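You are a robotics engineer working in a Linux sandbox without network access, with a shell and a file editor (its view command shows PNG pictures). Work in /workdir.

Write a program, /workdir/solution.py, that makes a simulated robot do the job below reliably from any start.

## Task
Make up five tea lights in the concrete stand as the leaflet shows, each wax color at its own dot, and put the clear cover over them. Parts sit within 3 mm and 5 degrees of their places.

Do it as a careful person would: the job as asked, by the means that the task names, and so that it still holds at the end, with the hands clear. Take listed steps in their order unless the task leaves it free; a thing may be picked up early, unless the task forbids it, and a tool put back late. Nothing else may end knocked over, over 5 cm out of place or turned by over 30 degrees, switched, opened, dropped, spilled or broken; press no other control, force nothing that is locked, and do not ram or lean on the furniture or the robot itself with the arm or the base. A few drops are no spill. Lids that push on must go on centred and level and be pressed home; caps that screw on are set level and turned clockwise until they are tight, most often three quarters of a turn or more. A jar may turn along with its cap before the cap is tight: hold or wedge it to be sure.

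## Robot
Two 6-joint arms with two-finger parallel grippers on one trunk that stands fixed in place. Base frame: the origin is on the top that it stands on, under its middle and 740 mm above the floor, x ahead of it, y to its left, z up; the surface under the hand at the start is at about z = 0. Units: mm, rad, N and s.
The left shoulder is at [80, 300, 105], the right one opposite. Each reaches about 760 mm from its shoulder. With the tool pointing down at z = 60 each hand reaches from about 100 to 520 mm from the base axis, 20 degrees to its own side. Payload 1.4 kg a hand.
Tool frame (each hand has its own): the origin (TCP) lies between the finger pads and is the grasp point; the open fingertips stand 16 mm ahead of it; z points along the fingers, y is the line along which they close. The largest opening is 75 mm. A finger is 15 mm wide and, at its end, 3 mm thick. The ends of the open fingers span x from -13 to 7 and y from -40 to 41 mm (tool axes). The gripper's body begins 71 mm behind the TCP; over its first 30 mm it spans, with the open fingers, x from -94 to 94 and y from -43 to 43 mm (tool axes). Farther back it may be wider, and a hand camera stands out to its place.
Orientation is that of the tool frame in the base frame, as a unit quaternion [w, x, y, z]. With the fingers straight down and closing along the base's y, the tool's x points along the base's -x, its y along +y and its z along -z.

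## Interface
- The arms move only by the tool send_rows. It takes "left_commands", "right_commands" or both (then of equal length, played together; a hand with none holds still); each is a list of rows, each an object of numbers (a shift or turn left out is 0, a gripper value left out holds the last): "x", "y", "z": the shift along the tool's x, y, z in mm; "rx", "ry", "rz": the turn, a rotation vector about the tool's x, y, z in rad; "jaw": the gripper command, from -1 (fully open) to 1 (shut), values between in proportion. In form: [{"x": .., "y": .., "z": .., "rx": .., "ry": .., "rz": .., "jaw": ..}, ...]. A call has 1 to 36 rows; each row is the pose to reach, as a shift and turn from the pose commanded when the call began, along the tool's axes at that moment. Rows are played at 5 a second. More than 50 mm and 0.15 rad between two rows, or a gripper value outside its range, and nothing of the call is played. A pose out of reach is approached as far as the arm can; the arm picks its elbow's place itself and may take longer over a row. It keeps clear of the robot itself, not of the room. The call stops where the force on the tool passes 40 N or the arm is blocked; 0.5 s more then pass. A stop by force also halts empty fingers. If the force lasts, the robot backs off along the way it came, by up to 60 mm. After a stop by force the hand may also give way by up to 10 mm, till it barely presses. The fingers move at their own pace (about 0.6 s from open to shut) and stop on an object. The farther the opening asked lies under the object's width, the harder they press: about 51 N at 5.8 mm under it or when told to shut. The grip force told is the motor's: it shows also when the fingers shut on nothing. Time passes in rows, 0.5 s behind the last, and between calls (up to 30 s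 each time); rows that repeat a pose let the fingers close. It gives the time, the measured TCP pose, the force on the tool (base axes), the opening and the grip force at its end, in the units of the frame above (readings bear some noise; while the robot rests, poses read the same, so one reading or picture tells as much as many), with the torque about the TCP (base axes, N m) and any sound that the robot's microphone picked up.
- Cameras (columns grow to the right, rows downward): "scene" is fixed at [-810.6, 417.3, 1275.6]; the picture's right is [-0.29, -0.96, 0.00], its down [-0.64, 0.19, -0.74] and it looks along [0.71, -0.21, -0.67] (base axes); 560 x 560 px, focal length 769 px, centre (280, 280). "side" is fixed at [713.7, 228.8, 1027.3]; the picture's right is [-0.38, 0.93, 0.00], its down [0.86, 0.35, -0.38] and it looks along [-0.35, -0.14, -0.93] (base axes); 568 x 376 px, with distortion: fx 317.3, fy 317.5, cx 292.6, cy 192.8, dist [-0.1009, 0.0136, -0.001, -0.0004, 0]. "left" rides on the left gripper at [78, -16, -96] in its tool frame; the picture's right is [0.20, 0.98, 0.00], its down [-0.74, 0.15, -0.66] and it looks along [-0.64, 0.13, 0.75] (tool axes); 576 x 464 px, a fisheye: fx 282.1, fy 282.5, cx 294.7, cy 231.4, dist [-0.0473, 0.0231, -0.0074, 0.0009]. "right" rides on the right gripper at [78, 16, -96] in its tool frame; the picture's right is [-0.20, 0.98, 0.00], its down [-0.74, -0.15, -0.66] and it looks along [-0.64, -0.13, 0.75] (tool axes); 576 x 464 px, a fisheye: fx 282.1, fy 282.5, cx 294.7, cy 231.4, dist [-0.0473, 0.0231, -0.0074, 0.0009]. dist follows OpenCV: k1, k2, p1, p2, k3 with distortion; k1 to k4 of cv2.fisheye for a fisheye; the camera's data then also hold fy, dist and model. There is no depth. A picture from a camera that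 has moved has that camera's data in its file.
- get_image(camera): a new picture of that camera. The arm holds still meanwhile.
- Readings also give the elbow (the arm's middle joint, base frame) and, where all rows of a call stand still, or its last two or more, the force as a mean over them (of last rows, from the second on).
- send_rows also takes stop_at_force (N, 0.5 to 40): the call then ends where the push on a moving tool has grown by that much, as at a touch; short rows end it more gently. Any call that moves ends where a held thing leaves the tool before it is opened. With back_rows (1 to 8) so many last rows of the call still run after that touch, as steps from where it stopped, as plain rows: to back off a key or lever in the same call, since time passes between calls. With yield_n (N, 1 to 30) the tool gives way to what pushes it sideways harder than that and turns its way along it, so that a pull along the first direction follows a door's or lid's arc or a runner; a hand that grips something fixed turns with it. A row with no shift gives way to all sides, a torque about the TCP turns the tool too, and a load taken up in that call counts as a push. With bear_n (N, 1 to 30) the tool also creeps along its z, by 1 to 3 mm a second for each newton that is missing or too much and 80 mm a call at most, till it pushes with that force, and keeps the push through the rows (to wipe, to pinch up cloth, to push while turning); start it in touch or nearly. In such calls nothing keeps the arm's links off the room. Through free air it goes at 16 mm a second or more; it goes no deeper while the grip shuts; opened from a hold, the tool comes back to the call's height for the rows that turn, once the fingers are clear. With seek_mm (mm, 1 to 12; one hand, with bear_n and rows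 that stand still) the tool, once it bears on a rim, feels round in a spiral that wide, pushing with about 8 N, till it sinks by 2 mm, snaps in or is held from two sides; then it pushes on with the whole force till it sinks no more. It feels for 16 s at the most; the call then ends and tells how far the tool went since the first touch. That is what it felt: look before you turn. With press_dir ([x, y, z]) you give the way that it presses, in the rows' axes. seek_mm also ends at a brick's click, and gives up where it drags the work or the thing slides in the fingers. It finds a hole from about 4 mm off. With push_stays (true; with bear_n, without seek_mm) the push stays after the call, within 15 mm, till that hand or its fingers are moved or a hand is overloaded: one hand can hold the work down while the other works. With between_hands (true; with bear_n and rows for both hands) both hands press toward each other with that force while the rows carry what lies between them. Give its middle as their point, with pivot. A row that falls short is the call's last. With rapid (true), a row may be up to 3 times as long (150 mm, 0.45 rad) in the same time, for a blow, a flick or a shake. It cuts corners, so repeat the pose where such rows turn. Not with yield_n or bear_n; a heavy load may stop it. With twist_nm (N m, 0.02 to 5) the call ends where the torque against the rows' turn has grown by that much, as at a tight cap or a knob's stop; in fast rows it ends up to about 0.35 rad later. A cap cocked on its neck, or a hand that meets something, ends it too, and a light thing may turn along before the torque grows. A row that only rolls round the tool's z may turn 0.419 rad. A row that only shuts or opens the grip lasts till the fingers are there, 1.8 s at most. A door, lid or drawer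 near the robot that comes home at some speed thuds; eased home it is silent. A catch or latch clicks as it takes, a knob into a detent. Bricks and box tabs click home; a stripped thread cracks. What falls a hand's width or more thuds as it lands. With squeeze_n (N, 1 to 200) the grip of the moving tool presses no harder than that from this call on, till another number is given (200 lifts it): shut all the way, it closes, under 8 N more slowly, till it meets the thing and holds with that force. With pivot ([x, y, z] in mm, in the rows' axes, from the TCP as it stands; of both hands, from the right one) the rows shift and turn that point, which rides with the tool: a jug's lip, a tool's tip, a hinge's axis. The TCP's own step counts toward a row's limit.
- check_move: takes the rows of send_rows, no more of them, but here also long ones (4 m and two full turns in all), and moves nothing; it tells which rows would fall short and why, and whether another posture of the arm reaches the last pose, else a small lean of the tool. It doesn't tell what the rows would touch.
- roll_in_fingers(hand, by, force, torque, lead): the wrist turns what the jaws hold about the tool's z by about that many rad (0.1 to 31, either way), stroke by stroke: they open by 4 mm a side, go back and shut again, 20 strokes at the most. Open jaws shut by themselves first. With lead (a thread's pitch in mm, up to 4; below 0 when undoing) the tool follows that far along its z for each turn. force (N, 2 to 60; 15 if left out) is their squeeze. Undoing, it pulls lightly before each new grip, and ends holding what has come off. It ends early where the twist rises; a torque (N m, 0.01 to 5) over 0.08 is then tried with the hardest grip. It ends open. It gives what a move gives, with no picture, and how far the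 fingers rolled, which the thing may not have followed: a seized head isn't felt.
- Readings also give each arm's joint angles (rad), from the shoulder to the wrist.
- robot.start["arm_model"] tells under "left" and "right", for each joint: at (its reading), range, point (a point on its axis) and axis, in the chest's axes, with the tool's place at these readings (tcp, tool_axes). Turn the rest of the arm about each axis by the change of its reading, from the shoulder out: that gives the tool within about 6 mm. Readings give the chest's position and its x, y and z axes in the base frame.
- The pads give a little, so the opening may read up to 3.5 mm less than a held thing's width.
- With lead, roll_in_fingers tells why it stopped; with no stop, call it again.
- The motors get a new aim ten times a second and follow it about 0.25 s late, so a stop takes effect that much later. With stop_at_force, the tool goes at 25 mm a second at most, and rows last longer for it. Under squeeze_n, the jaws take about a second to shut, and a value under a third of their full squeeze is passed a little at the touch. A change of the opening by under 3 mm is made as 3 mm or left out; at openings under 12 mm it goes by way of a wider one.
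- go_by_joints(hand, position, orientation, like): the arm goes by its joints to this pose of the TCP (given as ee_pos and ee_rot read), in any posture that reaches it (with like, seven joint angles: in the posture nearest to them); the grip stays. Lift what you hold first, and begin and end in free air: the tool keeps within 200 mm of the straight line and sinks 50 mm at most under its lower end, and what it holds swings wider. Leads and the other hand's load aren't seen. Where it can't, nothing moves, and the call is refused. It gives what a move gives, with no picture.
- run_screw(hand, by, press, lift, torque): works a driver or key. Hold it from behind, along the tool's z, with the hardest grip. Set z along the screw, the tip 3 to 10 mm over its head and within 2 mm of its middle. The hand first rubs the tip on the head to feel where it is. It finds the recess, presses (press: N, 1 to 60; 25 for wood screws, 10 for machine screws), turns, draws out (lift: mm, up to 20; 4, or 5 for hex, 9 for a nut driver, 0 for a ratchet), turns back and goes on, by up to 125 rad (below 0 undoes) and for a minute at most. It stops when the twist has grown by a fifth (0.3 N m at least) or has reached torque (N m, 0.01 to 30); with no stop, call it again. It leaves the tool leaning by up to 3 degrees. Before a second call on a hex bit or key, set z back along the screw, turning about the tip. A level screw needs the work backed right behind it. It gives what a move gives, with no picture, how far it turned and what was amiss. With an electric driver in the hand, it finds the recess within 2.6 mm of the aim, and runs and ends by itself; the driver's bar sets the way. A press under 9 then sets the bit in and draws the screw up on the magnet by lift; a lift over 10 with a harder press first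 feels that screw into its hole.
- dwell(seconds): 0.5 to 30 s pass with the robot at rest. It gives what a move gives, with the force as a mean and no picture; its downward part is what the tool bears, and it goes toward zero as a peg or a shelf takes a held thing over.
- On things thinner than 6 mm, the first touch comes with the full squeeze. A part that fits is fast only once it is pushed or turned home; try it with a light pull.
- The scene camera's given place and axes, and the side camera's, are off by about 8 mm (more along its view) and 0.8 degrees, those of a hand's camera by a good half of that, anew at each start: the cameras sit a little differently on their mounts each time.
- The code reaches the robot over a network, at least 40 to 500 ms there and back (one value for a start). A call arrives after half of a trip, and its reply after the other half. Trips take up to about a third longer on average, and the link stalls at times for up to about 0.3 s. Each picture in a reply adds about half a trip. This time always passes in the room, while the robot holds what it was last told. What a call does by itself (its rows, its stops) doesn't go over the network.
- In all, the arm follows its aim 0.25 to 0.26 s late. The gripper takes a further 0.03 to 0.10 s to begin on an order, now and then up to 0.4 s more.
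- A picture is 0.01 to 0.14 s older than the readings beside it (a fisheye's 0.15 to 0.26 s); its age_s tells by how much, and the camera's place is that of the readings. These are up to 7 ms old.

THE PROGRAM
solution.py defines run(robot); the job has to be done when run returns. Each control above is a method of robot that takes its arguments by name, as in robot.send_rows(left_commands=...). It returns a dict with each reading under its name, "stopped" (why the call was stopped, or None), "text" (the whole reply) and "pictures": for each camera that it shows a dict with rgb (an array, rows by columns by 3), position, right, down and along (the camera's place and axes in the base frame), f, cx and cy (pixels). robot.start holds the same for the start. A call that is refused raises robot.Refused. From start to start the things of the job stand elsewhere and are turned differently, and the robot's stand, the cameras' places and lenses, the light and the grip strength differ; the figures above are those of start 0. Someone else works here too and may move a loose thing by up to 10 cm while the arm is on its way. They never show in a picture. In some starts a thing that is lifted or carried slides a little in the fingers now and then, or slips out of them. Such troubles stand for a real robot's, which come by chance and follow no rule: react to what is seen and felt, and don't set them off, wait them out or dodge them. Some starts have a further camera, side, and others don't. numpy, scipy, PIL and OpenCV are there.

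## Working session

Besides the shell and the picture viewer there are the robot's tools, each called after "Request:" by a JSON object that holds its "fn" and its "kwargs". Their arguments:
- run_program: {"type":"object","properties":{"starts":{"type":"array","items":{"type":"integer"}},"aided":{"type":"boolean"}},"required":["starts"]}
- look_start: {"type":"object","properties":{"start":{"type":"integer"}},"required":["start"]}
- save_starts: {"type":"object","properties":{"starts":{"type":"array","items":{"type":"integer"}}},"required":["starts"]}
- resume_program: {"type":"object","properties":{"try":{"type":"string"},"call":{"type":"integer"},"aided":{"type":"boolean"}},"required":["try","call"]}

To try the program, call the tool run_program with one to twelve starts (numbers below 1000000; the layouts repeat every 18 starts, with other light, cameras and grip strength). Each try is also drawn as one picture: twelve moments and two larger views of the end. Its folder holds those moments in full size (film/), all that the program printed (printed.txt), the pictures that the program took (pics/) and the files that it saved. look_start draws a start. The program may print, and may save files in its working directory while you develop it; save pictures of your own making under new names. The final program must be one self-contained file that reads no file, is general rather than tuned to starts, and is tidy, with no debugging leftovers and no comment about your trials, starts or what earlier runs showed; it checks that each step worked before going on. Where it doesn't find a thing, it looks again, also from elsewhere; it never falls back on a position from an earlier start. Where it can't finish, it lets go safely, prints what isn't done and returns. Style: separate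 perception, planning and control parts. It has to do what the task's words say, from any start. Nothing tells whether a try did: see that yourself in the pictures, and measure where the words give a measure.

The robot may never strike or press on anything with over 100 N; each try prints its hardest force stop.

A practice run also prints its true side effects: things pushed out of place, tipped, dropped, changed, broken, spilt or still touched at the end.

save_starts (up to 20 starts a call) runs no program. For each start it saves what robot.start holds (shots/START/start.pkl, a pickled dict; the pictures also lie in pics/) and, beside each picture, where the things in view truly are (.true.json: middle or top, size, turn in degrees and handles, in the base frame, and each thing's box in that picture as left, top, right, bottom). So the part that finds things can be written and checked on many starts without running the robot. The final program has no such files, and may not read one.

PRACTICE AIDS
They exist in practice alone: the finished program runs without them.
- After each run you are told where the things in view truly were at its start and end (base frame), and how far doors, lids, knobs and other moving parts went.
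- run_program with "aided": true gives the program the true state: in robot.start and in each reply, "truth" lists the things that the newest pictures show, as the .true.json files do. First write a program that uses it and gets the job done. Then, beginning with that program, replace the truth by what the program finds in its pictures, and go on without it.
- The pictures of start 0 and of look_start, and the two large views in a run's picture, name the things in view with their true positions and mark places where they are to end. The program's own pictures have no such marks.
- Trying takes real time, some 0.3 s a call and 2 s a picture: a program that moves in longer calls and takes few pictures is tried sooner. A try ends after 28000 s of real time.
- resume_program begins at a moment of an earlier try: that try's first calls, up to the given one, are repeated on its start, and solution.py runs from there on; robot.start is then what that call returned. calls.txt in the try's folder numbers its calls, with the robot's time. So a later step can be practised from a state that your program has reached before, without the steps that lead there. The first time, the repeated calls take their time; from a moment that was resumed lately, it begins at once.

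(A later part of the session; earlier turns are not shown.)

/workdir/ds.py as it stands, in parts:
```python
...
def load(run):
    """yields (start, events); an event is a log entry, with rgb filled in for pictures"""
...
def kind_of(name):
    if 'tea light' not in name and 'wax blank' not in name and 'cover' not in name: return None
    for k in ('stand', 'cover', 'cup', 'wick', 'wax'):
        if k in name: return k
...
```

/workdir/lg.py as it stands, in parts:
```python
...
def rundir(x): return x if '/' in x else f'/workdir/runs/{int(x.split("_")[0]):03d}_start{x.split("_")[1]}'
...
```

Request:
{"fn": "run_program", "kwargs": {"starts": [139,135,136,138,140,141,142,157,144,145,146,147], "aided": true}}

```text
start 139: the program ran to its end; ended at 874 s after 433 calls; force stops 0; side effects: none; picture: runs/031_start139/film.png
truly, at the start (base frame, mm): concrete tea light stand middle [344.0, 200.0, 9.0], turned -90.0 degrees; tea light cup middle [228.0, 282.0, 11.0], turned -145.0 degrees; tea light cup middle [275.0, 212.0, 11.0], turned 97.0 degrees; tea light cup middle [410.0, 652.0, 11.0], turned -153.0 degrees; tea light cup middle [154.0, 464.0, 11.0], turned -88.0 degrees; tea light cup middle [340.0, 461.0, 11.0], turned 39.0 degrees; tea light wick middle [414.0, 326.0, 16.0], turned 157.0 degrees; tea light wick middle [398.0, 487.0, 16.0], turned -6.0 degrees; tea light wick middle [271.0, 91.0, 16.0], turned -4.0 degrees; tea light wick middle [187.0, 154.0, 16.0], turned -81.0 degrees; tea light wick middle [452.0, 190.0, 16.0], turned -150.0 degrees; pink wax blank middle [479.0, -152.0, 10.0], turned -48.0 degrees; yellow wax blank middle [221.0, 50.0, 10.0], turned -40.0 degrees; green wax blank middle [291.0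, -257.0, 10.0], turned -120.0 degrees; blue wax blank middle [160.0, 288.0, 10.0], turned -64.0 degrees; purple wax blank middle [325.0, -130.0, 10.0], turned 113.0 degrees
truly, at the end (base frame, mm): concrete tea light stand middle [344.0, 200.0, 9.0], turned -90.0 degrees; tea light cup middle [343.0, 152.0, 21.0], turned -172.0 degrees; tea light cup middle [344.0, 104.0, 21.0], turned 84.0 degrees; tea light cup middle [343.0, 296.0, 21.0], turned 56.0 degrees; tea light cup middle [344.0, 248.0, 21.0], turned -161.0 degrees; tea light cup middle [343.0, 200.0, 21.0], turned -14.0 degrees; tea light wick middle [342.0, 296.0, 28.0], turned -30.0 degrees; tea light wick middle [343.0, 248.0, 28.0], turned -45.0 degrees; pink wax blank middle [343.0, 295.0, 23.0], turned 84.0 degrees; yellow wax blank middle [343.0, 249.0, 23.0], turned -16.0 degrees; green wax blank middle [343.0, 200.0, 23.0], turned -60.0 degrees; blue wax blank middle [343.0, 152.0, 23.0], turned -136.0 degrees; purple wax blank middle [343.0, 104.0, 23.0], turned -115.0 degrees; clear dust cover middle [344.0, 199.0, 29.0], turned 90.0 degrees
#432 felt 50.2
#433 [433 calls 1048s cpu 67s 705MB vm]

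start 135: the program ran to its end; ended at 936 s after 457 calls; force stops 0; side effects: none; picture: runs/031_start135/film.png
truly, at the start (base frame, mm): concrete tea light stand middle [425.0, 179.0, 9.0], turned -137.0 degrees; tea light cup middle [305.0, 317.0, 11.0], turned -132.0 degrees; tea light cup middle [667.0, 403.0, 11.0], turned 108.0 degrees; tea light cup middle [383.0, 404.0, 11.0], turned 58.0 degrees; tea light cup middle [403.0, 312.0, 11.0], turned 140.0 degrees; tea light cup middle [578.0, 311.0, 11.0], turned 83.0 degrees; tea light wick middle [533.0, 518.0, 16.0], turned -163.0 degrees; tea light wick middle [260.0, 166.0, 16.0], turned 72.0 degrees; tea light wick middle [209.0, 173.0, 16.0], turned 31.0 degrees; tea light wick middle [232.0, 214.0, 16.0], turned 2.0 degrees; tea light wick middle [327.0, -21.0, 16.0], turned -122.0 degrees; pink wax blank middle [232.0, -18.0, 10.0], turned -88.0 degrees; yellow wax blank middle [80.0, -83.0, 10.0], turned 172.0 degrees; green wax blank middle [275.0, -101.0, 10.0], turned -84.0 degrees; blue wax blank middle [323.0, -226.0, 10.0], turned -175.0 degrees; purple wax blank middle [349.0, 245.0, 10.0], turned 55.0 degrees
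truly, at the end (base frame, mm): concrete tea light stand middle [425.0, 179.0, 9.0], turned -137.0 degrees; tea light cup middle [390.0, 147.0, 21.0], turned 168.0 degrees; tea light cup middle [495.0, 245.0, 21.0], turned 168.0 degrees; tea light cup middle [460.0, 212.0, 21.0], turned -26.0 degrees; tea light cup middle [355.0, 114.0, 21.0], turned 65.0 degrees; tea light cup middle [425.0, 179.0, 21.0], turned -45.0 degrees; tea light wick middle [355.0, 113.0, 28.0], turned 22.0 degrees; tea light wick middle [390.0, 148.0, 28.0], turned -32.0 degrees; pink wax blank middle [496.0, 245.0, 23.0], turned 68.0 degrees; yellow wax blank middle [461.0, 213.0, 23.0], turned -20.0 degrees; green wax blank middle [426.0, 180.0, 23.0], turned -33.0 degrees; blue wax blank middle [390.0, 147.0, 23.0], turned -117.0 degrees; purple wax blank middle [355.0, 114.0, 23.0], turned -17.0 degrees; clear dust cover middle [425.0, 179.0, 29.0], turned -137.0 degrees
#106 Setback: the cup has slid in the fingers.
#410 Setback: the left arm was stopped on its way (stopped in row 9 (left hand): the held thing left the tool; the commanded pose is now the measured one).
#456 felt 50.8
#457 [457 calls 1113s cpu 73s 534MB vm]

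start 136: the program ran to its end; ended at 988 s after 467 calls; force stops 0; side effects: none; picture: runs/031_start136/film.png
truly, at the start (base frame, mm): concrete tea light stand middle [378.0, 222.0, 9.0], turned -136.0 degrees; tea light cup middle [397.0, 403.0, 11.0], turned -55.0 degrees; tea light cup middle [526.0, 332.0, 11.0], turned 18.0 degrees; tea light cup middle [603.0, 484.0, 11.0], turned 29.0 degrees; tea light cup middle [397.0, 517.0, 11.0], turned -90.0 degrees; tea light cup middle [659.0, 397.0, 11.0], turned -102.0 degrees; tea light wick middle [654.0, 199.0, 16.0], turned 175.0 degrees; tea light wick middle [492.0, 377.0, 16.0], turned 124.0 degrees; tea light wick middle [144.0, -58.0, 16.0], turned 40.0 degrees; tea light wick middle [201.0, -67.0, 16.0], turned 55.0 degrees; tea light wick middle [145.0, 203.0, 16.0], turned 18.0 degrees; pink wax blank middle [217.0, 21.0, 10.0], turned 154.0 degrees; yellow wax blank middle [145.0, 5.0, 10.0], turned -46.0 degrees; green wax blank middle [325.0, -25.0, 10.0], turned -65.0 degrees; blue wax blank middle [319.0, 337.0, 10.0], turned -95.0 degrees; purple wax blank middle [89.0, 85.0, 10.0], turned -112.0 degrees
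truly, at the end (base frame, mm): concrete tea light stand middle [378.0, 221.0, 9.0], turned -136.0 degrees; tea light cup middle [308.0, 155.0, 21.0], turned -118.0 degrees; tea light cup middle [343.0, 188.0, 21.0], turned -104.0 degrees; tea light cup middle [447.0, 288.0, 21.0], turned -20.0 degrees; tea light cup middle [378.0, 221.0, 21.0], turned -135.0 degrees; tea light cup middle [412.0, 255.0, 21.0], turned -127.0 degrees; tea light wick middle [309.0, 155.0, 28.0], turned 135.0 degrees; pink wax blank middle [448.0, 288.0, 23.0], turned -61.0 degrees; yellow wax blank middle [411.0, 255.0, 23.0], turned 14.0 degrees; green wax blank middle [377.0, 222.0, 23.0], turned -53.0 degrees; blue wax blank middle [343.0, 189.0, 23.0], turned 169.0 degrees; purple wax blank middle [309.0, 155.0, 23.0], turned -124.0 degrees; clear dust cover middle [378.0, 220.0, 29.0], turned 44.0 degrees; leaflet middle [533.0, -79.0, 133.0], turned -131.0 degrees
#147 Setback: the cup has slid in the fingers.
#466 felt 50.5
#467 [467 calls 1138s cpu 68s 596MB vm]

start 138: the program ran to its end; ended at 803 s after 451 calls; force stops 0; side effects: none; picture: runs/031_start138/film.png
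truly, at the start (base frame, mm): concrete tea light stand middle [347.0, 231.0, 9.0], turned -123.0 degrees; tea light cup middle [397.0, 137.0, 11.0], turned -40.0 degrees; tea light cup middle [496.0, 520.0, 11.0], turned -84.0 degrees; tea light cup middle [236.0, 308.0, 11.0], turned -10.0 degrees; tea light cup middle [273.0, 376.0, 11.0], turned 175.0 degrees; tea light cup middle [385.0, 501.0, 11.0], turned 85.0 degrees; tea light wick middle [616.0, 317.0, 16.0], turned 106.0 degrees; tea light wick middle [521.0, 311.0, 16.0], turned -12.0 degrees; tea light wick middle [186.0, 128.0, 16.0], turned 104.0 degrees; tea light wick middle [327.0, 88.0, 16.0], turned -91.0 degrees; tea light wick middle [89.0, 175.0, 16.0], turned 155.0 degrees; pink wax blank middle [229.0, 91.0, 10.0], turned 100.0 degrees; yellow wax blank middle [301.0, -41.0, 10.0], turned 15.0 degrees; green wax blank middle [184.0, 221.0, 10.0], turned -121.0 degrees; blue wax blank middle [136.0, 258.0, 10.0], turned -131.0 degrees; purple wax blank middle [195.0, -41.0, 10.0], turned -30.0 degrees
truly, at the end (base frame, mm): concrete tea light stand middle [347.0, 231.0, 9.0], turned -123.0 degrees; tea light cup middle [295.0, 151.0, 21.0], turned -53.0 degrees; tea light cup middle [400.0, 312.0, 21.0], turned 5.0 degrees; tea light cup middle [321.0, 191.0, 21.0], turned -76.0 degrees; tea light cup middle [347.0, 232.0, 21.0], turned 149.0 degrees; tea light cup middle [374.0, 272.0, 21.0], turned 44.0 degrees; tea light wick middle [400.0, 312.0, 28.0], turned 105.0 degrees; tea light wick middle [322.0, 192.0, 28.0], turned -142.0 degrees; tea light wick middle [347.0, 231.0, 28.0], turned 139.0 degrees; tea light wick middle [295.0, 151.0, 28.0], turned -115.0 degrees; tea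 light wick middle [373.0, 272.0, 28.0], turned -158.0 degrees; pink wax blank middle [399.0, 312.0, 23.0], turned -116.0 degrees; yellow wax blank middle [301.0, -41.0, 10.0], turned 15.0 degrees; green wax blank middle [347.0, 232.0, 23.0], turned 167.0 degrees; blue wax blank middle [333.0, 455.0, 10.0], turned -98.0 degrees; purple wax blank middle [195.0, -41.0, 10.0], turned -30.0 degrees
stopped on its way (it fell short).
#338 Setback: the left arm was stopped on its way (it fell short).
#341 Setback: the left arm was stopped on its way (it fell short).
#344 Setback: the left arm was stopped on its way (it fell short).
#347 Setback: the left arm was stopped on its way (it fell short).
#350 Setback: the left arm was stopped on its way (it fell short).
#353 Setback: the left arm was stopped on its way (it fell short).
#356 Setback: the left arm was stopped on its way (it fell short).
#359 Setback: the left arm was stopped on its way (it fell short).
#362 Setback: the left arm was stopped on its way (it fell short).
#365 Setback: the left arm was stopped on its way (it fell short).
#368 Setback: the left arm was stopped on its way (it fell short).
#371 Setback: the left arm was stopped on its way (it fell short).
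#374 Setback: the left arm was stopped on its way (it fell short).
#377 Setback: the left arm was stopped on its way (it fell short).
#380 Setback: the left arm was stopped on its way (it fell short).
#383 Setback: the left arm was stopped on its way (it fell short).
#386 Setback: the left arm was stopped on its way (it fell short).
#389 Setback: the left arm was stopped on its way (it fell short).
#392 Setback: the left arm was stopped on its way (it fell short).
#395 Setback: the left arm was stopped on its way (it fell short).
#398 Setback: the left arm was stopped on its way (it fell short).
#401 Setback: the left arm was stopped on its way (it fell short).
#404 Setback: the left arm was stopped on its way (it fell short).
#407 Setback: the left arm was stopped on its way (it fell short).
#410 Setback: the left arm was stopped on its way (it fell short).
#413 Setback: the left arm was stopped on its way (it fell short).
#416 Setback: the left arm was stopped on its way (it fell short).
#419 Setback: the left arm was stopped on its way (it fell short).
#422 Setback: the left arm was stopped on its way (it fell short).
#425 Setback: the left arm was stopped on its way (it fell short).
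#428 Setback: the left arm was stopped on its way (it fell short).
#431 Setback: the left arm was stopped on its way (it fell short).
#434 Setback: the left arm was stopped on its way (it fell short).
#437 Setback: the left arm was stopped on its way (it fell short).
#440 Setback: the left arm was stopped on its way (it fell short).
#451 Not done: 3 x wax isn't in place.
#451 Not done: 1 x cover isn't in place.
#451 [451 calls 964s cpu 54s 592MB vm]

start 140: the program ran to its end; ended at 932 s after 485 calls; force stops 0; side effects: none; picture: runs/031_start140/film.png
truly, at the start (base frame, mm): concrete tea light stand middle [370.0, 199.0, 9.0], turned -135.0 degrees; tea light cup middle [319.0, 299.0, 11.0], turned 84.0 degrees; tea light cup middle [571.0, 388.0, 11.0], turned 176.0 degrees; tea light cup middle [608.0, 589.0, 11.0], turned 25.0 degrees; tea light cup middle [467.0, 423.0, 11.0], turned 75.0 degrees; tea light cup middle [636.0, 332.0, 11.0], turned -39.0 degrees; tea light wick middle [152.0, 39.0, 16.0], turned -23.0 degrees; tea light wick middle [703.0, 349.0, 16.0], turned 180.0 degrees; tea light wick middle [615.0, 167.0, 16.0], turned -135.0 degrees; tea light wick middle [181.0, 118.0, 16.0], turned -109.0 degrees; tea light wick middle [227.0, 174.0, 16.0], turned 162.0 degrees; pink wax blank middle [221.0, 5.0, 10.0], turned -180.0 degrees; yellow wax blank middle [425.0, -12.0, 10.0], turned 152.0 degrees; green wax blank middle [269.0, 60.0, 10.0], turned -73.0 degrees; blue wax blank middle [310.0, -141.0, 10.0], turned 28.0 degrees; purple wax blank middle [533.0, 99.0, 10.0], turned 119.0 degrees
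truly, at the end (base frame, mm): concrete tea light stand middle [370.0, 199.0, 9.0], turned -135.0 degrees; tea light cup middle [302.0, 131.0, 21.0], turned 33.0 degrees; tea light cup middle [369.0, 199.0, 21.0], turned 43.0 degrees; tea light cup middle [403.0, 233.0, 21.0], turned -35.0 degrees; tea light cup middle [335.0, 165.0, 21.0], turned -6.0 degrees; tea light cup middle [438.0, 267.0, 21.0], turned -115.0 degrees; tea light wick middle [403.0, 234.0, 28.0], turned 38.0 degrees; tea light wick middle [334.0, 165.0, 28.0], turned -98.0 degrees; tea light wick middle [302.0, 131.0, 28.0], turned 125.0 degrees; pink wax blank middle [438.0, 267.0, 23.0], turned -24.0 degrees; yellow wax blank middle [403.0, 233.0, 23.0], turned -76.0 degrees; green wax blank middle [369.0, 199.0, 23.0], turned -109.0 degrees; blue wax blank middle [335.0, 165.0, 23.0], turned -104.0 degrees; purple wax blank middle [302.0, 131.0, 23.0], turned 167.0 degrees; clear dust cover middle [370.0, 198.0, 29.0], turned -135.0 degrees
#115 Setback: the fingers didn't close on the cup.
#185 Setback: the cup isn't seen where it was.
#484 felt 50.6
#485 [485 calls 1120s cpu 72s 282MB vm]

start 141: the program ran to its end; ended at 1036 s after 460 calls; force stops 0; side effects: none; picture: runs/031_start141/film.png
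truly, at the start (base frame, mm): concrete tea light stand middle [388.0, 209.0, 9.0], turned -137.0 degrees; tea light cup middle [658.0, 351.0, 11.0], turned -97.0 degrees; tea light cup middle [333.0, 389.0, 11.0], turned -151.0 degrees; tea light cup middle [421.0, 363.0, 11.0], turned -97.0 degrees; tea light cup middle [664.0, 530.0, 11.0], turned 65.0 degrees; tea light cup middle [567.0, 324.0, 11.0], turned -7.0 degrees; tea light wick middle [316.0, 500.0, 16.0], turned 80.0 degrees; tea light wick middle [220.0, 136.0, 16.0], turned 160.0 degrees; tea light wick middle [503.0, 338.0, 16.0], turned -52.0 degrees; tea light wick middle [176.0, -56.0, 16.0], turned -42.0 degrees; tea light wick middle [336.0, -12.0, 16.0], turned 56.0 degrees; pink wax blank middle [240.0, -26.0, 10.0], turned 9.0 degrees; yellow wax blank middle [241.0, 239.0, 10.0], turned 114.0 degrees; green wax blank middle [290.0, 53.0, 10.0], turned -110.0 degrees; blue wax blank middle [294.0, 324.0, 10.0], turned -96.0 degrees; purple wax blank middle [136.0, 156.0, 10.0], turned -10.0 degrees
truly, at the end (base frame, mm): concrete tea light stand middle [388.0, 209.0, 9.0], turned -137.0 degrees; tea light cup middle [423.0, 241.0, 21.0], turned -115.0 degrees; tea light cup middle [352.0, 176.0, 21.0], turned 137.0 degrees; tea light cup middle [318.0, 143.0, 21.0], turned -160.0 degrees; tea light cup middle [458.0, 274.0, 21.0], turned -13.0 degrees; tea light cup middle [387.0, 209.0, 21.0], turned -129.0 degrees; tea light wick middle [423.0, 241.0, 28.0], turned 10.0 degrees; tea light wick middle [351.0, 176.0, 28.0], turned 161.0 degrees; tea light wick middle [317.0, 143.0, 28.0], turned -52.0 degrees; tea light wick middle [458.0, 275.0, 28.0], turned 55.0 degrees; tea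 light wick middle [387.0, 209.0, 28.0], turned 9.0 degrees; pink wax blank middle [458.0, 274.0, 23.0], turned 69.0 degrees; yellow wax blank middle [423.0, 242.0, 23.0], turned -142.0 degrees; green wax blank middle [388.0, 209.0, 23.0], turned -146.0 degrees; blue wax blank middle [352.0, 176.0, 23.0], turned 163.0 degrees; purple wax blank middle [318.0, 142.0, 23.0], turned -58.0 degrees
#92 Setback: the cup has slid in the fingers.
#322 Setback: the left arm was stopped on its way (stopped in row 8 (left hand): the held thing left the tool; the commanded pose is now the measured one).
#415 Setback: the cover isn't seen where it was.
#459 felt 50.3
#460 [460 calls 1189s cpu 72s 641MB vm]

start 142: the program ran to its end; ended at 1132 s after 457 calls; force stops 0; side effects: none; picture: runs/031_start142/film.png
truly, at the start (base frame, mm): concrete tea light stand middle [349.0, -17.0, 9.0], turned -94.0 degrees; tea light cup middle [321.0, 322.0, 11.0], turned -106.0 degrees; tea light cup middle [297.0, 159.0, 11.0], turned 172.0 degrees; tea light cup middle [391.0, 314.0, 11.0], turned -146.0 degrees; tea light cup middle [87.0, 108.0, 11.0], turned -19.0 degrees; tea light cup middle [154.0, 43.0, 11.0], turned 89.0 degrees; tea light wick middle [448.0, -126.0, 16.0], turned -113.0 degrees; tea light wick middle [192.0, 330.0, 16.0], turned -115.0 degrees; tea light wick middle [276.0, 73.0, 16.0], turned 60.0 degrees; tea light wick middle [510.0, -107.0, 16.0], turned -141.0 degrees; tea light wick middle [167.0, -68.0, 16.0], turned 145.0 degrees; pink wax blank middle [363.0, -247.0, 10.0], turned -93.0 degrees; yellow wax blank middle [540.0, -257.0, 10.0], turned -31.0 degrees; green wax blank middle [118.0, -34.0, 10.0], turned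 -1.0 degrees; blue wax blank middle [435.0, -285.0, 10.0], turned 29.0 degrees; purple wax blank middle [288.0, -276.0, 10.0], turned -119.0 degrees
truly, at the end (base frame, mm): concrete tea light stand middle [349.0, -17.0, 9.0], turned -94.0 degrees; tea light cup middle [356.0, 79.0, 21.0], turned -146.0 degrees; tea light cup middle [342.0, -113.0, 21.0], turned -139.0 degrees; tea light cup middle [352.0, 31.0, 21.0], turned 178.0 degrees; tea light cup middle [349.0, -17.0, 21.0], turned 59.0 degrees; tea light cup middle [345.0, -65.0, 21.0], turned 68.0 degrees; tea light wick middle [345.0, -65.0, 28.0], turned -41.0 degrees; tea light wick middle [355.0, 78.0, 28.0], turned -152.0 degrees; tea light wick middle [341.0, -113.0, 28.0], turned 72.0 degrees; tea light wick middle [349.0, -17.0, 28.0], turned -70.0 degrees; tea light wick middle [352.0, 31.0, 28.0], turned -143.0 degrees; pink wax blank middle [356.0, 78.0, 23.0], turned 64.0 degrees; yellow wax blank middle [353.0, 31.0, 23.0], turned -140.0 degrees; green wax blank middle [349.0, -17.0, 23.0], turned -109.0 degrees; blue wax blank middle [345.0, -66.0, 23.0], turned -24.0 degrees; purple wax blank middle [342.0, -113.0, 23.0], turned -156.0 degrees
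#66 Setback: the cup has slid in the fingers.
#165 Setback: the cup has slid in the fingers.
#456 felt 50.1
#457 [457 calls 1220s cpu 63s 375MB vm]

start 157: the program ran to its end; ended at 877 s after 456 calls; force stops 0; side effects: none; picture: runs/031_start157/film.png
truly, at the start (base frame, mm): concrete tea light stand middle [344.0, 200.0, 9.0], turned -90.0 degrees; tea light cup middle [228.0, 282.0, 11.0], turned -145.0 degrees; tea light cup middle [275.0, 212.0, 11.0], turned 97.0 degrees; tea light cup middle [410.0, 652.0, 11.0], turned -153.0 degrees; tea light cup middle [154.0, 464.0, 11.0], turned -88.0 degrees; tea light cup middle [340.0, 461.0, 11.0], turned 39.0 degrees; tea light wick middle [414.0, 326.0, 16.0], turned 157.0 degrees; tea light wick middle [398.0, 487.0, 16.0], turned -6.0 degrees; tea light wick middle [271.0, 91.0, 16.0], turned -4.0 degrees; tea light wick middle [187.0, 154.0, 16.0], turned -81.0 degrees; tea light wick middle [452.0, 190.0, 16.0], turned -150.0 degrees; pink wax blank middle [479.0, -152.0, 10.0], turned -48.0 degrees; yellow wax blank middle [221.0, 50.0, 10.0], turned -40.0 degrees; green wax blank middle [291.0, -257.0, 10.0], turned -120.0 degrees; blue wax blank middle [160.0, 288.0, 10.0], turned -64.0 degrees; purple wax blank middle [325.0, -130.0, 10.0], turned 113.0 degrees
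truly, at the end (base frame, mm): concrete tea light stand middle [344.0, 200.0, 9.0], turned -90.0 degrees; tea light cup middle [343.0, 152.0, 21.0], turned -172.0 degrees; tea light cup middle [343.0, 104.0, 21.0], turned 86.0 degrees; tea light cup middle [344.0, 296.0, 21.0], turned 56.0 degrees; tea light cup middle [344.0, 248.0, 21.0], turned -161.0 degrees; tea light cup middle [343.0, 200.0, 21.0], turned -13.0 degrees; tea light wick middle [343.0, 296.0, 28.0], turned -30.0 degrees; tea light wick middle [343.0, 152.0, 28.0], turned 7.0 degrees; tea light wick middle [343.0, 248.0, 28.0], turned -45.0 degrees; pink wax blank middle [344.0, 296.0, 23.0], turned 59.0 degrees; yellow wax blank middle [344.0, 248.0, 23.0], turned -16.0 degrees; green wax blank middle [343.0, 200.0, 23.0], turned -36.0 degrees; blue wax blank middle [343.0, 152.0, 23.0], turned -136.0 degrees; purple wax blank middle [343.0, 104.0, 23.0], turned -113.0 degrees; clear dust cover middle [344.0, 199.0, 29.0], turned 90.0 degrees
#131 Setback: the cup isn't seen where it was.
#455 felt 50.3
#456 [456 calls 1051s cpu 69s 597MB vm]

start 144: the program ran to its end; ended at 1132 s after 560 calls; force stops 0; side effects: none; picture: runs/031_start144/film.png
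truly, at the start (base frame, mm): concrete tea light stand middle [416.0, -29.0, 9.0], turned -176.0 degrees; tea light cup middle [484.0, 194.0, 11.0], turned 19.0 degrees; tea light cup middle [533.0, 105.0, 11.0], turned 51.0 degrees; tea light cup middle [781.0, -65.0, 11.0], turned 97.0 degrees; tea light cup middle [633.0, 84.0, 11.0], turned 179.0 degrees; tea light cup middle [679.0, -112.0, 11.0], turned 9.0 degrees; tea light wick middle [657.0, -168.0, 16.0], turned 82.0 degrees; tea light wick middle [561.0, 50.0, 16.0], turned -109.0 degrees; tea light wick middle [446.0, -216.0, 16.0], turned 177.0 degrees; tea light wick middle [297.0, 192.0, 16.0], turned -134.0 degrees; tea light wick middle [252.0, 81.0, 16.0], turned 179.0 degrees; pink wax blank middle [393.0, 169.0, 10.0], turned 161.0 degrees; yellow wax blank middle [18.0, -115.0, 10.0], turned -44.0 degrees; green wax blank middle [349.0, 57.0, 10.0], turned -177.0 degrees; blue wax blank middle [437.0, 92.0, 10.0], turned 167.0 degrees; purple wax blank middle [183.0, 36.0, 10.0], turned 155.0 degrees
truly, at the end (base frame, mm): concrete tea light stand middle [416.0, -30.0, 9.0], turned -176.0 degrees; tea light cup middle [368.0, -33.0, 21.0], turned -173.0 degrees; tea light cup middle [320.0, -36.0, 21.0], turned 163.0 degrees; tea light cup middle [512.0, -23.0, 21.0], turned 4.0 degrees; tea light cup middle [416.0, -30.0, 21.0], turned 43.0 degrees; tea light cup middle [464.0, -26.0, 21.0], turned 65.0 degrees; tea light wick middle [512.0, -23.0, 28.0], turned 132.0 degrees; tea light wick middle [465.0, -26.0, 28.0], turned -36.0 degrees; tea light wick middle [416.0, -30.0, 28.0], turned -60.0 degrees; pink wax blank middle [512.0, -23.0, 23.0], turned 151.0 degrees; yellow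 wax blank middle [464.0, -26.0, 23.0], turned -164.0 degrees; green wax blank middle [415.0, -30.0, 23.0], turned 171.0 degrees; blue wax blank middle [368.0, -32.0, 23.0], turned 10.0 degrees; purple wax blank middle [321.0, -36.0, 23.0], turned -134.0 degrees; clear dust cover middle [415.0, -29.0, 29.0], turned -176.0 degrees; leaflet middle [335.0, -360.0, 133.0], turned -178.0 degrees
#142 Setback: the cup has slid in the fingers.
#378 Setback: the wick has slid in the fingers.
#384 Setback: the wick has slid in the fingers.
#559 felt 51.6
#560 [560 calls 1301s cpu 82s 434MB vm]

start 145: the program ran to its end; ended at 1469 s after 720 calls; force stops 0; side effects: none; picture: runs/031_start145/film.png
truly, at the start (base frame, mm): concrete tea light stand middle [311.0, -53.0, 9.0], turned 180.0 degrees; tea light cup middle [647.0, -128.0, 11.0], turned 113.0 degrees; tea light cup middle [639.0, 158.0, 11.0], turned 10.0 degrees; tea light cup middle [752.0, -117.0, 11.0], turned 171.0 degrees; tea light cup middle [513.0, -6.0, 11.0], turned 101.0 degrees; tea light cup middle [417.0, 51.0, 11.0], turned -103.0 degrees; tea light wick middle [565.0, 48.0, 16.0], turned 77.0 degrees; tea light wick middle [325.0, 225.0, 16.0], turned 53.0 degrees; tea light wick middle [616.0, 34.0, 16.0], turned -117.0 degrees; tea light wick middle [222.0, 107.0, 16.0], turned -125.0 degrees; tea light wick middle [268.0, -216.0, 16.0], turned 169.0 degrees; pink wax blank middle [232.0, 194.0, 10.0], turned -55.0 degrees; yellow wax blank middle [230.0, 55.0, 10.0], turned -147.0 degrees; green wax blank middle [135.0, -105.0, 10.0], turned -70.0 degrees; blue wax blank middle [329.0, 127.0, 10.0], turned 133.0 degrees; purple wax blank middle [105.0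, 61.0, 10.0], turned -63.0 degrees
truly, at the end (base frame, mm): 
#388 Setback: the left arm was stopped on its way (stopped in row 7 (left hand): the held thing left the tool; the commanded pose is now the measured one).
#497 Setback: the right hand met something on its way down.
#509 Setback: the cover isn't seen where it was.
#534 Setback: the cover isn't seen where it was.
#566 Setback: the right hand met something on its way down.
#575 Setback: the right hand met something on its way down.
#586 Setback: the right hand met something on its way down.
#615 Setback: the right hand met something on its way down.
#624 Setback: the right hand met something on its way down.
#633 Setback: the right hand met something on its way down.
#662 Setback: the right hand met something on its way down.
#671 Setback: the right hand met something on its way down.
#680 Setback: the right hand met something on its way down.
#709 Setback: the right hand met something on its way down.
#720 Not done: 1 x cover isn't in place.
#720 [720 calls 1781s cpu 94s 341MB vm]

start 146: the program ran to its end; ended at 823 s after 410 calls; force stops 0; side effects: none; picture: runs/031_start146/film.png
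truly, at the start (base frame, mm): concrete tea light stand middle [389.0, 176.0, 9.0], turned -136.0 degrees; tea light cup middle [640.0, 392.0, 11.0], turned -82.0 degrees; tea light cup middle [339.0, 343.0, 11.0], turned 24.0 degrees; tea light cup middle [686.0, 288.0, 11.0], turned -132.0 degrees; tea light cup middle [416.0, 311.0, 11.0], turned -20.0 degrees; tea light cup middle [440.0, 501.0, 11.0], turned -42.0 degrees; tea light wick middle [336.0, 274.0, 16.0], turned 134.0 degrees; tea light wick middle [605.0, 196.0, 16.0], turned 3.0 degrees; tea light wick middle [281.0, 172.0, 16.0], turned 179.0 degrees; tea light wick middle [252.0, 298.0, 16.0], turned 3.0 degrees; tea light wick middle [184.0, 9.0, 16.0], turned -173.0 degrees; pink wax blank middle [217.0, 245.0, 10.0], turned 141.0 degrees; yellow wax blank middle [198.0, 86.0, 10.0], turned -162.0 degrees; green wax blank middle [295.0, -76.0, 10.0], turned 136.0 degrees; blue wax blank middle [250.0, -31.0, 10.0], turned 153.0 degrees; purple wax blank middle [168.0, -116.0, 10.0], turned 40.0 degrees
truly, at the end (base frame, mm): concrete tea light stand middle [389.0, 176.0, 9.0], turned -136.0 degrees; tea light cup middle [458.0, 243.0, 21.0], turned -115.0 degrees; tea light cup middle [354.0, 142.0, 21.0], turned -26.0 degrees; tea light cup middle [389.0, 176.0, 21.0], turned -138.0 degrees; tea light cup middle [320.0, 109.0, 21.0], turned -83.0 degrees; tea light cup middle [423.0, 209.0, 21.0], turned -127.0 degrees; tea light wick middle [320.0, 109.0, 28.0], turned 132.0 degrees; pink wax blank middle [458.0, 242.0, 23.0], turned -124.0 degrees; yellow wax blank middle [422.0, 210.0, 23.0], turned -18.0 degrees; green wax blank middle [388.0, 176.0, 23.0], turned 28.0 degrees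; blue wax blank middle [354.0, 143.0, 23.0], turned 129.0 degrees; purple wax blank middle [320.0, 109.0, 23.0], turned 112.0 degrees; clear dust cover middle [389.0, 175.0, 29.0], turned -136.0 degrees; leaflet middle [539.0, -67.0, 133.0], turned -139.0 degrees
#409 felt 51.1
#410 [410 calls 1033s cpu 61s 700MB vm]

start 147: the program ran to its end; ended at 800 s after 417 calls; force stops 0; side effects: none; picture: runs/031_start147/film.png
truly, at the start (base frame, mm): concrete tea light stand middle [303.0, 215.0, 9.0], turned -87.0 degrees; tea light cup middle [176.0, 373.0, 11.0], turned 171.0 degrees; tea light cup middle [249.0, 660.0, 11.0], turned 48.0 degrees; tea light cup middle [432.0, 590.0, 11.0], turned 119.0 degrees; tea light cup middle [200.0, 79.0, 11.0], turned 174.0 degrees; tea light cup middle [322.0, 436.0, 11.0], turned -116.0 degrees; tea light wick middle [145.0, 92.0, 16.0], turned -35.0 degrees; tea light wick middle [403.0, 164.0, 16.0], turned 4.0 degrees; tea light wick middle [367.0, 30.0, 16.0], turned 141.0 degrees; tea light wick middle [214.0, 32.0, 16.0], turned 56.0 degrees; tea light wick middle [178.0, 305.0, 16.0], turned 143.0 degrees; pink wax blank middle [514.0, -8.0, 10.0], turned -80.0 degrees; yellow wax blank middle [462.0, -215.0, 10.0], turned -107.0 degrees; green wax blank middle [271.0, 39.0, 10.0], turned -77.0 degrees; blue wax blank middle [162.0, -23.0, 10.0], turned -72.0 degrees; purple wax blank middle [522.0, 214.0, 10.0], turned -91.0 degrees
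truly, at the end (base frame, mm): concrete tea light stand middle [302.0, 215.0, 9.0], turned -87.0 degrees; tea light cup middle [305.0, 168.0, 21.0], turned 75.0 degrees; tea light cup middle [297.0, 311.0, 21.0], turned -49.0 degrees; tea light cup middle [299.0, 263.0, 21.0], turned -27.0 degrees; tea light cup middle [308.0, 119.0, 21.0], turned -175.0 degrees; tea light cup middle [302.0, 216.0, 21.0], turned -162.0 degrees; tea light wick middle [299.0, 263.0, 28.0], turned 14.0 degrees; tea light wick middle [297.0, 311.0, 28.0], turned 117.0 degrees; pink wax blank middle [298.0, 311.0, 23.0], turned -57.0 degrees; yellow wax blank middle [299.0, 264.0, 23.0], turned -72.0 degrees; green wax blank middle [302.0, 216.0, 23.0], turned -65.0 degrees; blue wax blank middle [306.0, 167.0, 23.0], turned -36.0 degrees; purple wax blank middle [309.0, 119.0, 23.0], turned -7.0 degrees; clear dust cover middle [303.0, 215.0, 29.0], turned 93.0 degrees
#330 Setback: the wax isn't seen where it was.
#416 felt 50.7
#417 [417 calls 967s cpu 67s 252MB vm]
```

```bash
cd /workdir; head -c 600 runs/031_start138/printed.txt; python3 lg.py 31_138 305 342 | cut -c1-170
```

```text
#75 Setback: the cup has slid in the fingers.
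#83 Setback: the cup has slid in the fingers.
#131 Setback: the cup has slid in the fingers.
#146 Setback: the cup isn't seen where it was.
#317 Setback: the left arm was stopped on its way (it fell short).
#320 Setback: the left arm was stopped on its way (it fell short).
#323 Setback: the left arm was stopped on its way (it fell short).
#326 Setback: the left arm was stopped on its way (it fell short).
#329 Setback: the left arm was stopped on its way (it fell short).
#332 Setback: the left arm was stopped on its way (it fell short).
#335 Setback305    PIC leave/sees_seated
306 l pick/approach/go 23 [ 42.9 261.2  -0.7] tcp [130.2 253.5  70.5] p6 op 50.4 g 0.0 F [0.4, 0.1, 1.0] 
307    PIC pick/approach/sight
308 l pick/approach/glide 13 [-0.7 -0.8 25. ] tcp [128.  254.3  45.2] p6 op 50.4 g 0.1 F [-0.5, 0.1, 0.1] 
309    PIC pick/approach/sight
310 l pick/approach/glide 13 [ 0.4 -0.1  4. ] tcp [127.3 254.4  40.8] p6 op 50.4 g 0.0 F [0.4, -0.8, 0.8] 
311    PIC pick/approach/sight
312 l pick/approach/glide 13 [-0.2 -0.3 12.1] tcp [126.5 254.3  29.5] p6 op 50.4 g 0.0 F [0.1, -1.3, 0.6] 
313    PIC pick/approach/sight
314 l pick/grasp/close_on/grip 6 [0. 0. 0.] tcp [126.1 254.1  29.2] p6 op 35.5 g 5.2 F [-0.3, -0.2, 0.2] 
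315    PIC pick/sight
316 l pick/take_up/withdraw 8 [  4.5   1.  -53.1] tcp [125.7 254.4  38.9] p6 op 35.5 g 5.9 F [-0.1, -1.0, -1.4] 
317 l pick/take_up/withdraw 7 [-3.4 -0.3 43.2] tcp [127.9 253.4  19.1] p6 op 35.5 g 5.4 F [0.2, 0.1, 7.4] 
318 l recover/grip 2 [0. 0. 0.] tcp [127.8 253.3  19.1] p6 op 35.5 g 5.1 F [0.6, -1.0, 8.1] 
319 l recover/withdraw 9 [  2.   -0.6 -43.3] tcp [127.8 253.3  19.1] p6 op 35.5 g 5.3 F [0.5, -0.7, 7.2] 
320 l recover/withdraw 8 [-5.5 -0.8 63. ] tcp [127.7 253.3  19.1] p6 op 35.5 g 5.2 F [0.3, -0.5, 7.5] 
321 l recover/grip 2 [0. 0. 0.] tcp [127.7 253.3  19.1] p6 op 35.5 g 4.8 F [0.6, 0.6, 7.4] 
322 l recover/withdraw 8 [  5.6   0.8 -62.9] tcp [124.9 254.2  36.3] p6 op 35.5 g 5.4 F [-1.5, -0.2, -3.5] 
323 l recover/withdraw 7 [-1.2  0.5 46. ] tcp [125.2 253.5  17.9] p6 op 35.5 g 5.6 F [0.7, -0.2, 7.1] 
324 l recover/grip 2 [0. 0. 0.] tcp [125.2 253.5  17.9] p6 op 35.5 g 5.4 F [0.3, 0.2, 7.1] 
325 l recover/withdraw 9 [  4.    0.1 -45.7] tcp [125.2 253.5  17.9] p6 op 35.5 g 5.6 F [0.8, 0.0, 7.3] 
326 l recover/withdraw 8 [-5.8 -1.  64.2] tcp [125.2 253.5  17.9] p6 op 35.5 g 5.0 F [0.4, -0.4, 7.1] 
327 l recover/grip 2 [0. 0. 0.] tcp [125.2 253.5  17.9] p6 op 35.5 g 5.4 F [0.5, 0.0, 7.1] 
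328 l recover/withdraw 8 [  5.8   1.  -64.2] tcp [123.4 254.4  24.5] p7 op 35.5 g 5.5 F [0.1, -0.4, -1.9] 
329 l recover/withdraw 8 [-3.7  0.5 57.7] tcp [125.4 253.7  17.3] p6 op 35.5 g 5.8 F [-0.2, 0.7, 6.2] 
330 l recover/grip 2 [0. 0. 0.] tcp [125.3 253.8  17.4] p6 op 35.5 g 5.0 F [0.2, 0.8, 6.1] 
331 l recover/withdraw 8 [  4.1  -0.1 -57.7] tcp [124.6 254.   32.9] p6 op 35.5 g 5.2 F [0.3, 1.8, -3.4] 
332 l recover/withdraw 7 [-3.8 -0.5 49.2] tcp [126.2 253.1  16.4] p6 op 35.5 g 5.6 F [-0.3, 1.2, 6.0] 
333 l recover/grip 2 [0. 0. 0.] tcp [126.2 253.1  16.4] p6 op 35.5 g 4.9 F [-0.2, 1.9, 6.0] 
334 l recover/withdraw 9 [  3.   -0.3 -49.3] tcp [126.2 253.1  16.4] p6 op 35.5 g 5.1 F [1.3, 0.1, 3.8] 
335 l recover/withdraw 8 [-5.8 -1.  65.7] tcp [126.2 253.1  16.4] p6 op 35.5 g 5.2 F [-0.3, 1.1, 5.3] 
336 l recover/grip 2 [0. 0. 0.] tcp [126.2 253.1  16.4] p6 op 35.5 g 5.0 F [-0.4, 1.1, 6.4] 
337 l recover/withdraw 8 [  5.8   1.  -65.7] tcp [124.  253.9  25.8] p6 op 35.5 g 5.8 F [0.3, 0.6, -0.7] 
338 l recover/withdraw 8 [-2.9  0.2 56.4] tcp [126.4 253.3  16.3] p6 op 35.5 g 5.3 F [-0.5, 0.3, 6.3] 
339 l recover/grip 2 [0. 0. 0.] tcp [126.3 253.3  16.4] p6 op 35.5 g 4.5 F [-1.5, -1.6, 6.4] 
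340 l recover/withdraw 8 [  3.    0.2 -56.4] tcp [126.2 253.5  42.1] p6 op 35.5 g 5.1 F [0.0, -0.3, -3.6] 
341 l recover/withdraw 7 [-3.3 -0.5 40. ] tcp [128.1 252.6  16.4] p6 op 35.5 g 5.6 F [0.7, 1.3, 7.4] 
342 l recover/grip 2 [0. 0. 0.] tcp [128.1 252.6  16.4] p6 op 35.5 g 5.2 F [0.1, 0.6, 5.7] 
```

```bash
cd /workdir && python3 lg.py 31_145 484 512 | cut -c1-170; python3 lg.py 31_145 556 568 | cut -c1-170
```

```text
484    PIC leave/sees_seated
485 r pick_cover/measure_cover/go 20 [  52.3 -166.6   12.2] tcp [243.8 -92.   69. ] p1 op 75.1 g 0.0 F [1.1, 0.5, -0.5] 
486 r pick_cover/measure_cover/glide 13 [-0.4  0.  -0.7] tcp [243.1 -91.6  69.5] p1 op 75.1 g 0.0 F [0.0, -0.6, -0.3] 
487    PIC pick_cover/measure_cover
488 r pick_cover/measure_cover/go 11 [   0.3 -126.1    0.9] tcp [ 254.5 -217.1   70.1] p0 op 75.1 g 0.2 F [0.9, 1.1, 1.3] 
489 r pick_cover/measure_cover/glide 13 [-0.6  2.3 -1.4] tcp [ 254.7 -217.2   70.3] p0 op 75.1 g 0.1 F [0.4, -0.3, -0.4] 
490    PIC pick_cover/measure_cover
491 r pick_cover/measure_cover/go 14 [-22.5 139.5  22.2] tcp [264.  -73.7  51. ] p1 op 75.1 g 0.1 F [0.5, 0.3, 0.5] 
492 r pick_cover/measure_cover/glide 13 [-1.3  0.2 -2.1] tcp [264.5 -73.1  50.8] p1 op 75.1 g 0.0 F [0.2, 0.6, -0.5] 
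493    PIC pick_cover/measure_cover
494 r pick_cover/go 12 [-66.2 -61.  -18.8] tcp [ 336.7 -127.7   69.8] p2 op 75.1 g 0.0 F [0.4, -0.5, 0.1] 
495 r pick_cover/glide 13 [ 0.6 -0.2  5.7] tcp [ 335.4 -130.    62. ] p3 op 75.1 g 0.1 F [-1.1, 0.8, -0.4] 
496    PIC pick_cover
497 r pick_cover/glide 13 [-2.5  0.2 24.4] tcp [ 336.3 -134.3   45.5] p2 op 75.1 g 0.0 F [-1.8, -2.0, 1.4] 
498 l recover/grip 2 [0. 0. 0.] tcp [184.7 457.9 169.9] p7 op 42.9 g 0.0 F [0.0, -0.4, -0.7] 
499 r recover/grip 2 [0. 0. 0.] tcp [ 336.7 -132.    44.7] p2 op 75.1 g 0.0 F [-1.2, -1.5, 2.1] 
500 r recover/withdraw 6 [  1.4  -2.5 -31.4] tcp [ 337.8 -131.9   65.3] p3 op 75.1 g 0.1 F [0.3, -1.0, -0.4] 
501 r pick_cover/measure_cover/go 12 [88.4 55.9  6.7] tcp [246.2 -87.   68.6] p1 op 75.1 g 0.1 F [1.3, 1.0, 0.7] 
502 r pick_cover/measure_cover/glide 13 [-2.6 -3.4 -0.1] tcp [246.6 -87.1  68.1] p1 op 75.1 g 0.0 F [-0.8, -1.2, 0.2] 
503    PIC pick_cover/measure_cover
504 r pick_cover/measure_cover/go 12 [   4.4 -124.4    0.9] tcp [ 253.1 -212.5   68.4] p0 op 75.1 g 0.0 F [1.7, 1.2, 0.4] 
505 r pick_cover/measure_cover/glide 13 [0.9 0.9 0.3] tcp [ 253.4 -212.6   68.8] p0 op 75.1 g 0.0 F [-0.6, -0.2, -0.3] 
506    PIC pick_cover/measure_cover
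507 r pick_cover/measure_cover/go 15 [-25.1 141.6  20.3] tcp [263.5 -68.2  50.6] p0 op 75.1 g 0.0 F [0.6, -0.4, 1.0] 
508 r pick_cover/measure_cover/glide 13 [-0.4 -1.1 -1.9] tcp [263.4 -68.5  49.9] p0 op 75.1 g 0.0 F [-1.0, 0.0, -0.5] 
509    PIC pick_cover/measure_cover
510 l recover/grip 2 [0. 0. 0.] tcp [184.3 457.6 169.9] p7 op 42.9 g 0.0 F [-0.4, 0.1, -0.1] 
511 r recover/grip 2 [0. 0. 0.] tcp [263.  -68.8  50.1] p0 op 75.1 g 0.0 F [-0.8, -1.4, -0.5] 
512 r recover/withdraw 5 [  0.5  -0.1 -18.8] tcp [263.8 -68.   66.8] p0 op 75.1 g 0.1 F [-0.6, 1.0, -1.0] 
556    PIC pick_cover
557 r pick_cover/glide 13 [-2.5 -0.4 24. ] tcp [ 307.4 -148.7   36.8] p3 op 75.1 g 0.0 F [0.3, 0.6, -0.8] 
558 r pick_cover/grasp/close_on/grip 6 [0. 0. 0.] tcp [ 308.  -148.3   37.6] p3 op 57.7 g 17.1 F [1.4, 0.9, 0.3] 
559 r pick_cover/take_up/withdraw 7 [  3.9   0.7 -53.3] tcp [ 308.5 -147.9   86.7] p3 op 57.7 g 15.8 F [0.1, 0.5, -1.2] 
560    PIC pick_cover/take_up
561 r put_cover/go 12 [-10.3  94.8   0.4] tcp [316.  -53.6  91.6] p3 op 57.7 g 16.2 F [0.1, 0.5, -1.0] 
562    PIC put_cover/sight
563 r put_cover/glide 13 [-0.5  0.2  4. ] tcp [315.5 -53.   85.3] p3 op 57.7 g 16.3 F [-2.4, -0.9, -1.3] 
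564    PIC put_cover/sight
565 r put_cover/glide 13 [-4.1  4.5 21.3] tcp [317.3 -48.6  77.3] p4 op 57.7 g 17.0 F [-5.6, -4.1, 2.7] 
566 r dropped_into/grip 2 [0. 0. 0.] tcp [316.9 -48.4  77.4] p4 op 57.7 g 16.2 F [-0.9, -0.4, 5.3] 
567 l recover/grip 2 [0. 0. 0.] tcp [185.5 457.1 169.4] p7 op 75.1 g 0.1 F [1.4, 0.3, 0.5] 
568 r recover/grip 2 [0. 0. 0.] tcp [316.9 -48.3  77.4] p4 op 57.7 g 16.8 F [-0.7, -1.1, 4.6] 
```

```bash
cd /workdir/tmp && cat > n6.py <<'E'
from lg import *
import glob
s,log=load(rundir('31_138'))
base=set(log[313]['reply'])
for n in (316,317,319,320,322): print(n,{k:v for k,v in log[n-1]['reply'].items() if k not in base})
print(sorted(base))
c=Counter()
for d in sorted(glob.glob('/workdir/runs/0[23][1371]_start*')):
    try: s,log=load(d)
    except Exception: continue
    for e in log:
        if e['name']=='send_rows':
            ks=[k for k in e['reply'] if k not in base]
            if ks: c[d[-12:],tuple(ks)]+=1
print(c)
E
python3 n6.py
```

```text
316 {'left hand out of reach, approached as far as the arm can': "row 3 (row 3: the arm would meet the robot's body; short by 8.0 mm and 0.0 rad)"}
317 {'left hand out of reach, approached as far as the arm can': "row 4 (row 4: the arm would meet the robot's body; short by 6.0 mm and 0.0 rad)"}
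319 {'left hand out of reach, approached as far as the arm can': "row 2 (row 2: the arm would meet the robot's body; short by 7.0 mm and 0.0 rad)"}
320 {'left hand out of reach, approached as far as the arm can': "row 2 (row 2: the arm would meet the robot's body; short by 10.0 mm and 0.0 rad)"}
322 {'left hand out of reach, approached as far as the arm can': "row 4 (row 4: the arm would meet the robot's body; short by 15.0 mm and 0.0 rad)"}
['chest axes', 'chest position', 'clock', "left joints allow a turn about the tool's z of", 'left_ee_pos', 'left_ee_rot', 'left_elbow', 'left_gripper_force', 'left_joint angles', 'left_mean force', 'left_moment', 'left_opening', 'left_wrist_force', 'pictures', 'right_ee_pos', 'right_ee_rot', 'right_elbow', 'right_gripper_force', 'right_joint angles', 'right_mean force', 'right_moment', 'right_opening', 'right_wrist_force', 'stopped', 'truth']
Counter({('031_start145', ("right joints allow a turn about the tool's z of",)): 301, ('021_start101', ("right joints allow a turn about the tool's z of",)): 252, ('027_start137', ("right joints allow a turn about the tool's z of",)): 225, ('023_start108', ("right joints allow a turn about the tool's z of",)): 212, ('/021_start96', ("right joints allow a turn about the tool's z of",)): 210, ('023_start119', ("right joints allow a turn about the tool's z of",)): 202, ('027_start127', ("right joints allow a turn about the tool's z of",)): 185, ('031_start144', ("right joints allow a turn about the tool's z of",)): 182, ('/021_start91', ("right joints allow a turn about the tool's z of",)): 169, ('027_start132', ("right joints allow a turn about the tool's z of",)): 167, ('023_start114', ("right joints allow a turn about the tool's z of",)): 166, ('027_start134', ("right joints allow a turn about the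 tool's z of",)): 165, ('027_start126', ("right joints allow a turn about the tool's z of",)): 155, ('023_start109', ("right joints allow a turn about the tool's z of",)): 150, ('031_start142', ("right joints allow a turn about the tool's z of",)): 150, ('023_start116', ("right joints allow a turn about the tool's z of",)): 132, ('021_start106', ("right joints allow a turn about the tool's z of",)): 115, ('/021_start90', ("right joints allow a turn about the tool's z of",)): 112, ('031_start138', ('left hand out of reach, approached as far as the arm can',)): 83, ('021_start107', ("right joints allow a turn about the tool's z of",)): 78, ('023_start115', ("right joints allow a turn about the tool's z of",)): 77, ('021_start102', ("right joints allow a turn about the tool's z of",)): 65, ('027_start139', ("right joints allow a turn about the tool's z of",)): 48, ('021_start103', ("right joints allow a turn about the tool's z of",)): 37, ('031_start139', ("right joints allow a turn about the tool's z of",)): 36, ('031_start157', ("right joints allow a turn about the tool's z of",)): 35, ('023_start120', ("right joints allow a turn about the tool's z of",)): 34, ('031_start147', ("right joints allow a turn about the tool's z of",)): 33, ('031_start135', ("right joints allow a turn about the tool's z of",)): 31, ('027_start129', ("right joints allow a turn about the tool's z of",)): 28, ('023_start111', ("right joints allow a turn about the tool's z of",)): 24, ('/021_start97', ("right joints allow a turn about the tool's z of",)): 23, ('027_start143', ("right joints allow a turn about the tool's z of",)): 22, ('027_start133', ("right joints allow a turn about the tool's z of",)): 19, ('023_start125', ("right joints allow a turn about the tool's z of",)): 18, ('031_start141',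 ("right joints allow a turn about the tool's z of",)): 15, ('023_start112', ("right joints allow a turn about the tool's z of",)): 13, ('027_start130', ("right joints allow a turn about the tool's z of",)): 12, ('031_start136', ("right joints allow a turn about the tool's z of",)): 11, ('031_start138', ("right joints allow a turn about the tool's z of",)): 11, ('027_start131', ("right joints allow a turn about the tool's z of",)): 10, ('027_start128', ("right joints allow a turn about the tool's z of",)): 9, ('031_start140', ("right joints allow a turn about the tool's z of",)): 9, ('021_start104', ("right joints allow a turn about the tool's z of",)): 8, ('/021_start94', ("right joints allow a turn about the tool's z of",)): 8, ('023_start110', ("right joints allow a turn about the tool's z of",)): 7, ('023_start113', ("right joints allow a turn about the tool's z of",)): 6, ('031_start146', ("right joints allow a turn about the tool's z of",)): 6, ('021_start105', ("right joints allow a turn about the tool's z of",)): 5, ('/021_start90', ('left hand out of reach, approached as far as the arm can',)): 3, ('021_start107', ('right hand out of reach, approached as far as the arm can', "right joints allow a turn about the tool's z of")): 2, ('021_start102', ('stopped in row 6 (left hand)',)): 1, ('021_start104', ("right joints allow a turn about the tool's z of", 'the right forearm leant on something, up to 7 N')): 1, ('/021_start90', ('stopped in row 8 (left hand)',)): 1, ('/021_start94', ("right joints allow a turn about the tool's z of", 'the right forearm leant on something, up to 7 N')): 1, ('/021_start94', ("right joints allow a turn about the tool's z of", 'the right forearm leant on something, up to 6 N')): 1, ('023_start112', ("right joints allow a turn about the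 tool's z of", 'the right forearm leant on something, up to 4 N')): 1, ('027_start126', ("right joints allow a turn about the tool's z of", 'the right upper arm leant on something, up to 4 N')): 1, ('027_start126', ("right joints allow a turn about the tool's z of", 'the right upper arm leant on something, up to 7 N')): 1, ('027_start143', ('right hand out of reach, approached as far as the arm can', "right joints allow a turn about the tool's z of")): 1, ('031_start135', ('stopped in row 9 (left hand)',)): 1, ('031_start141', ('stopped in row 8 (left hand)',)): 1, ('031_start145', ('stopped in row 7 (left hand)',)): 1})
```

```bash
cd /workdir && python3 lg.py 31_145 -p 487 490 493 496 562 564; cd tmp; cat > n7.py <<'E'
from lg import *
s,log=load(rundir(sys.argv[1])); last={}
for e in log[int(sys.argv[2]):int(sys.argv[3])]:
    for t in e['reply'].get('truth',[]):
        if kind_of(t['name']) in sys.argv[4:]:
            v=(t['centre'],t['yaw'],t['tilt'])
            if last.get(t['name'])!=v:
                b=[x[2].round(1) for x in e.get('after',{}).get('things',[]) if x[0]==kind_of(t['name'])]
                print(e['no'],t['name'][:12],v,b if len(b)==1 else '')
            last[t['name']]=v
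E
python3 n7.py 31_145 380 600 cover stand
```

```text
381 concrete tea ([311.0, -53.0, 9.0], 180.0, 0) [array([317. , -52.7,  -0. ])]
```

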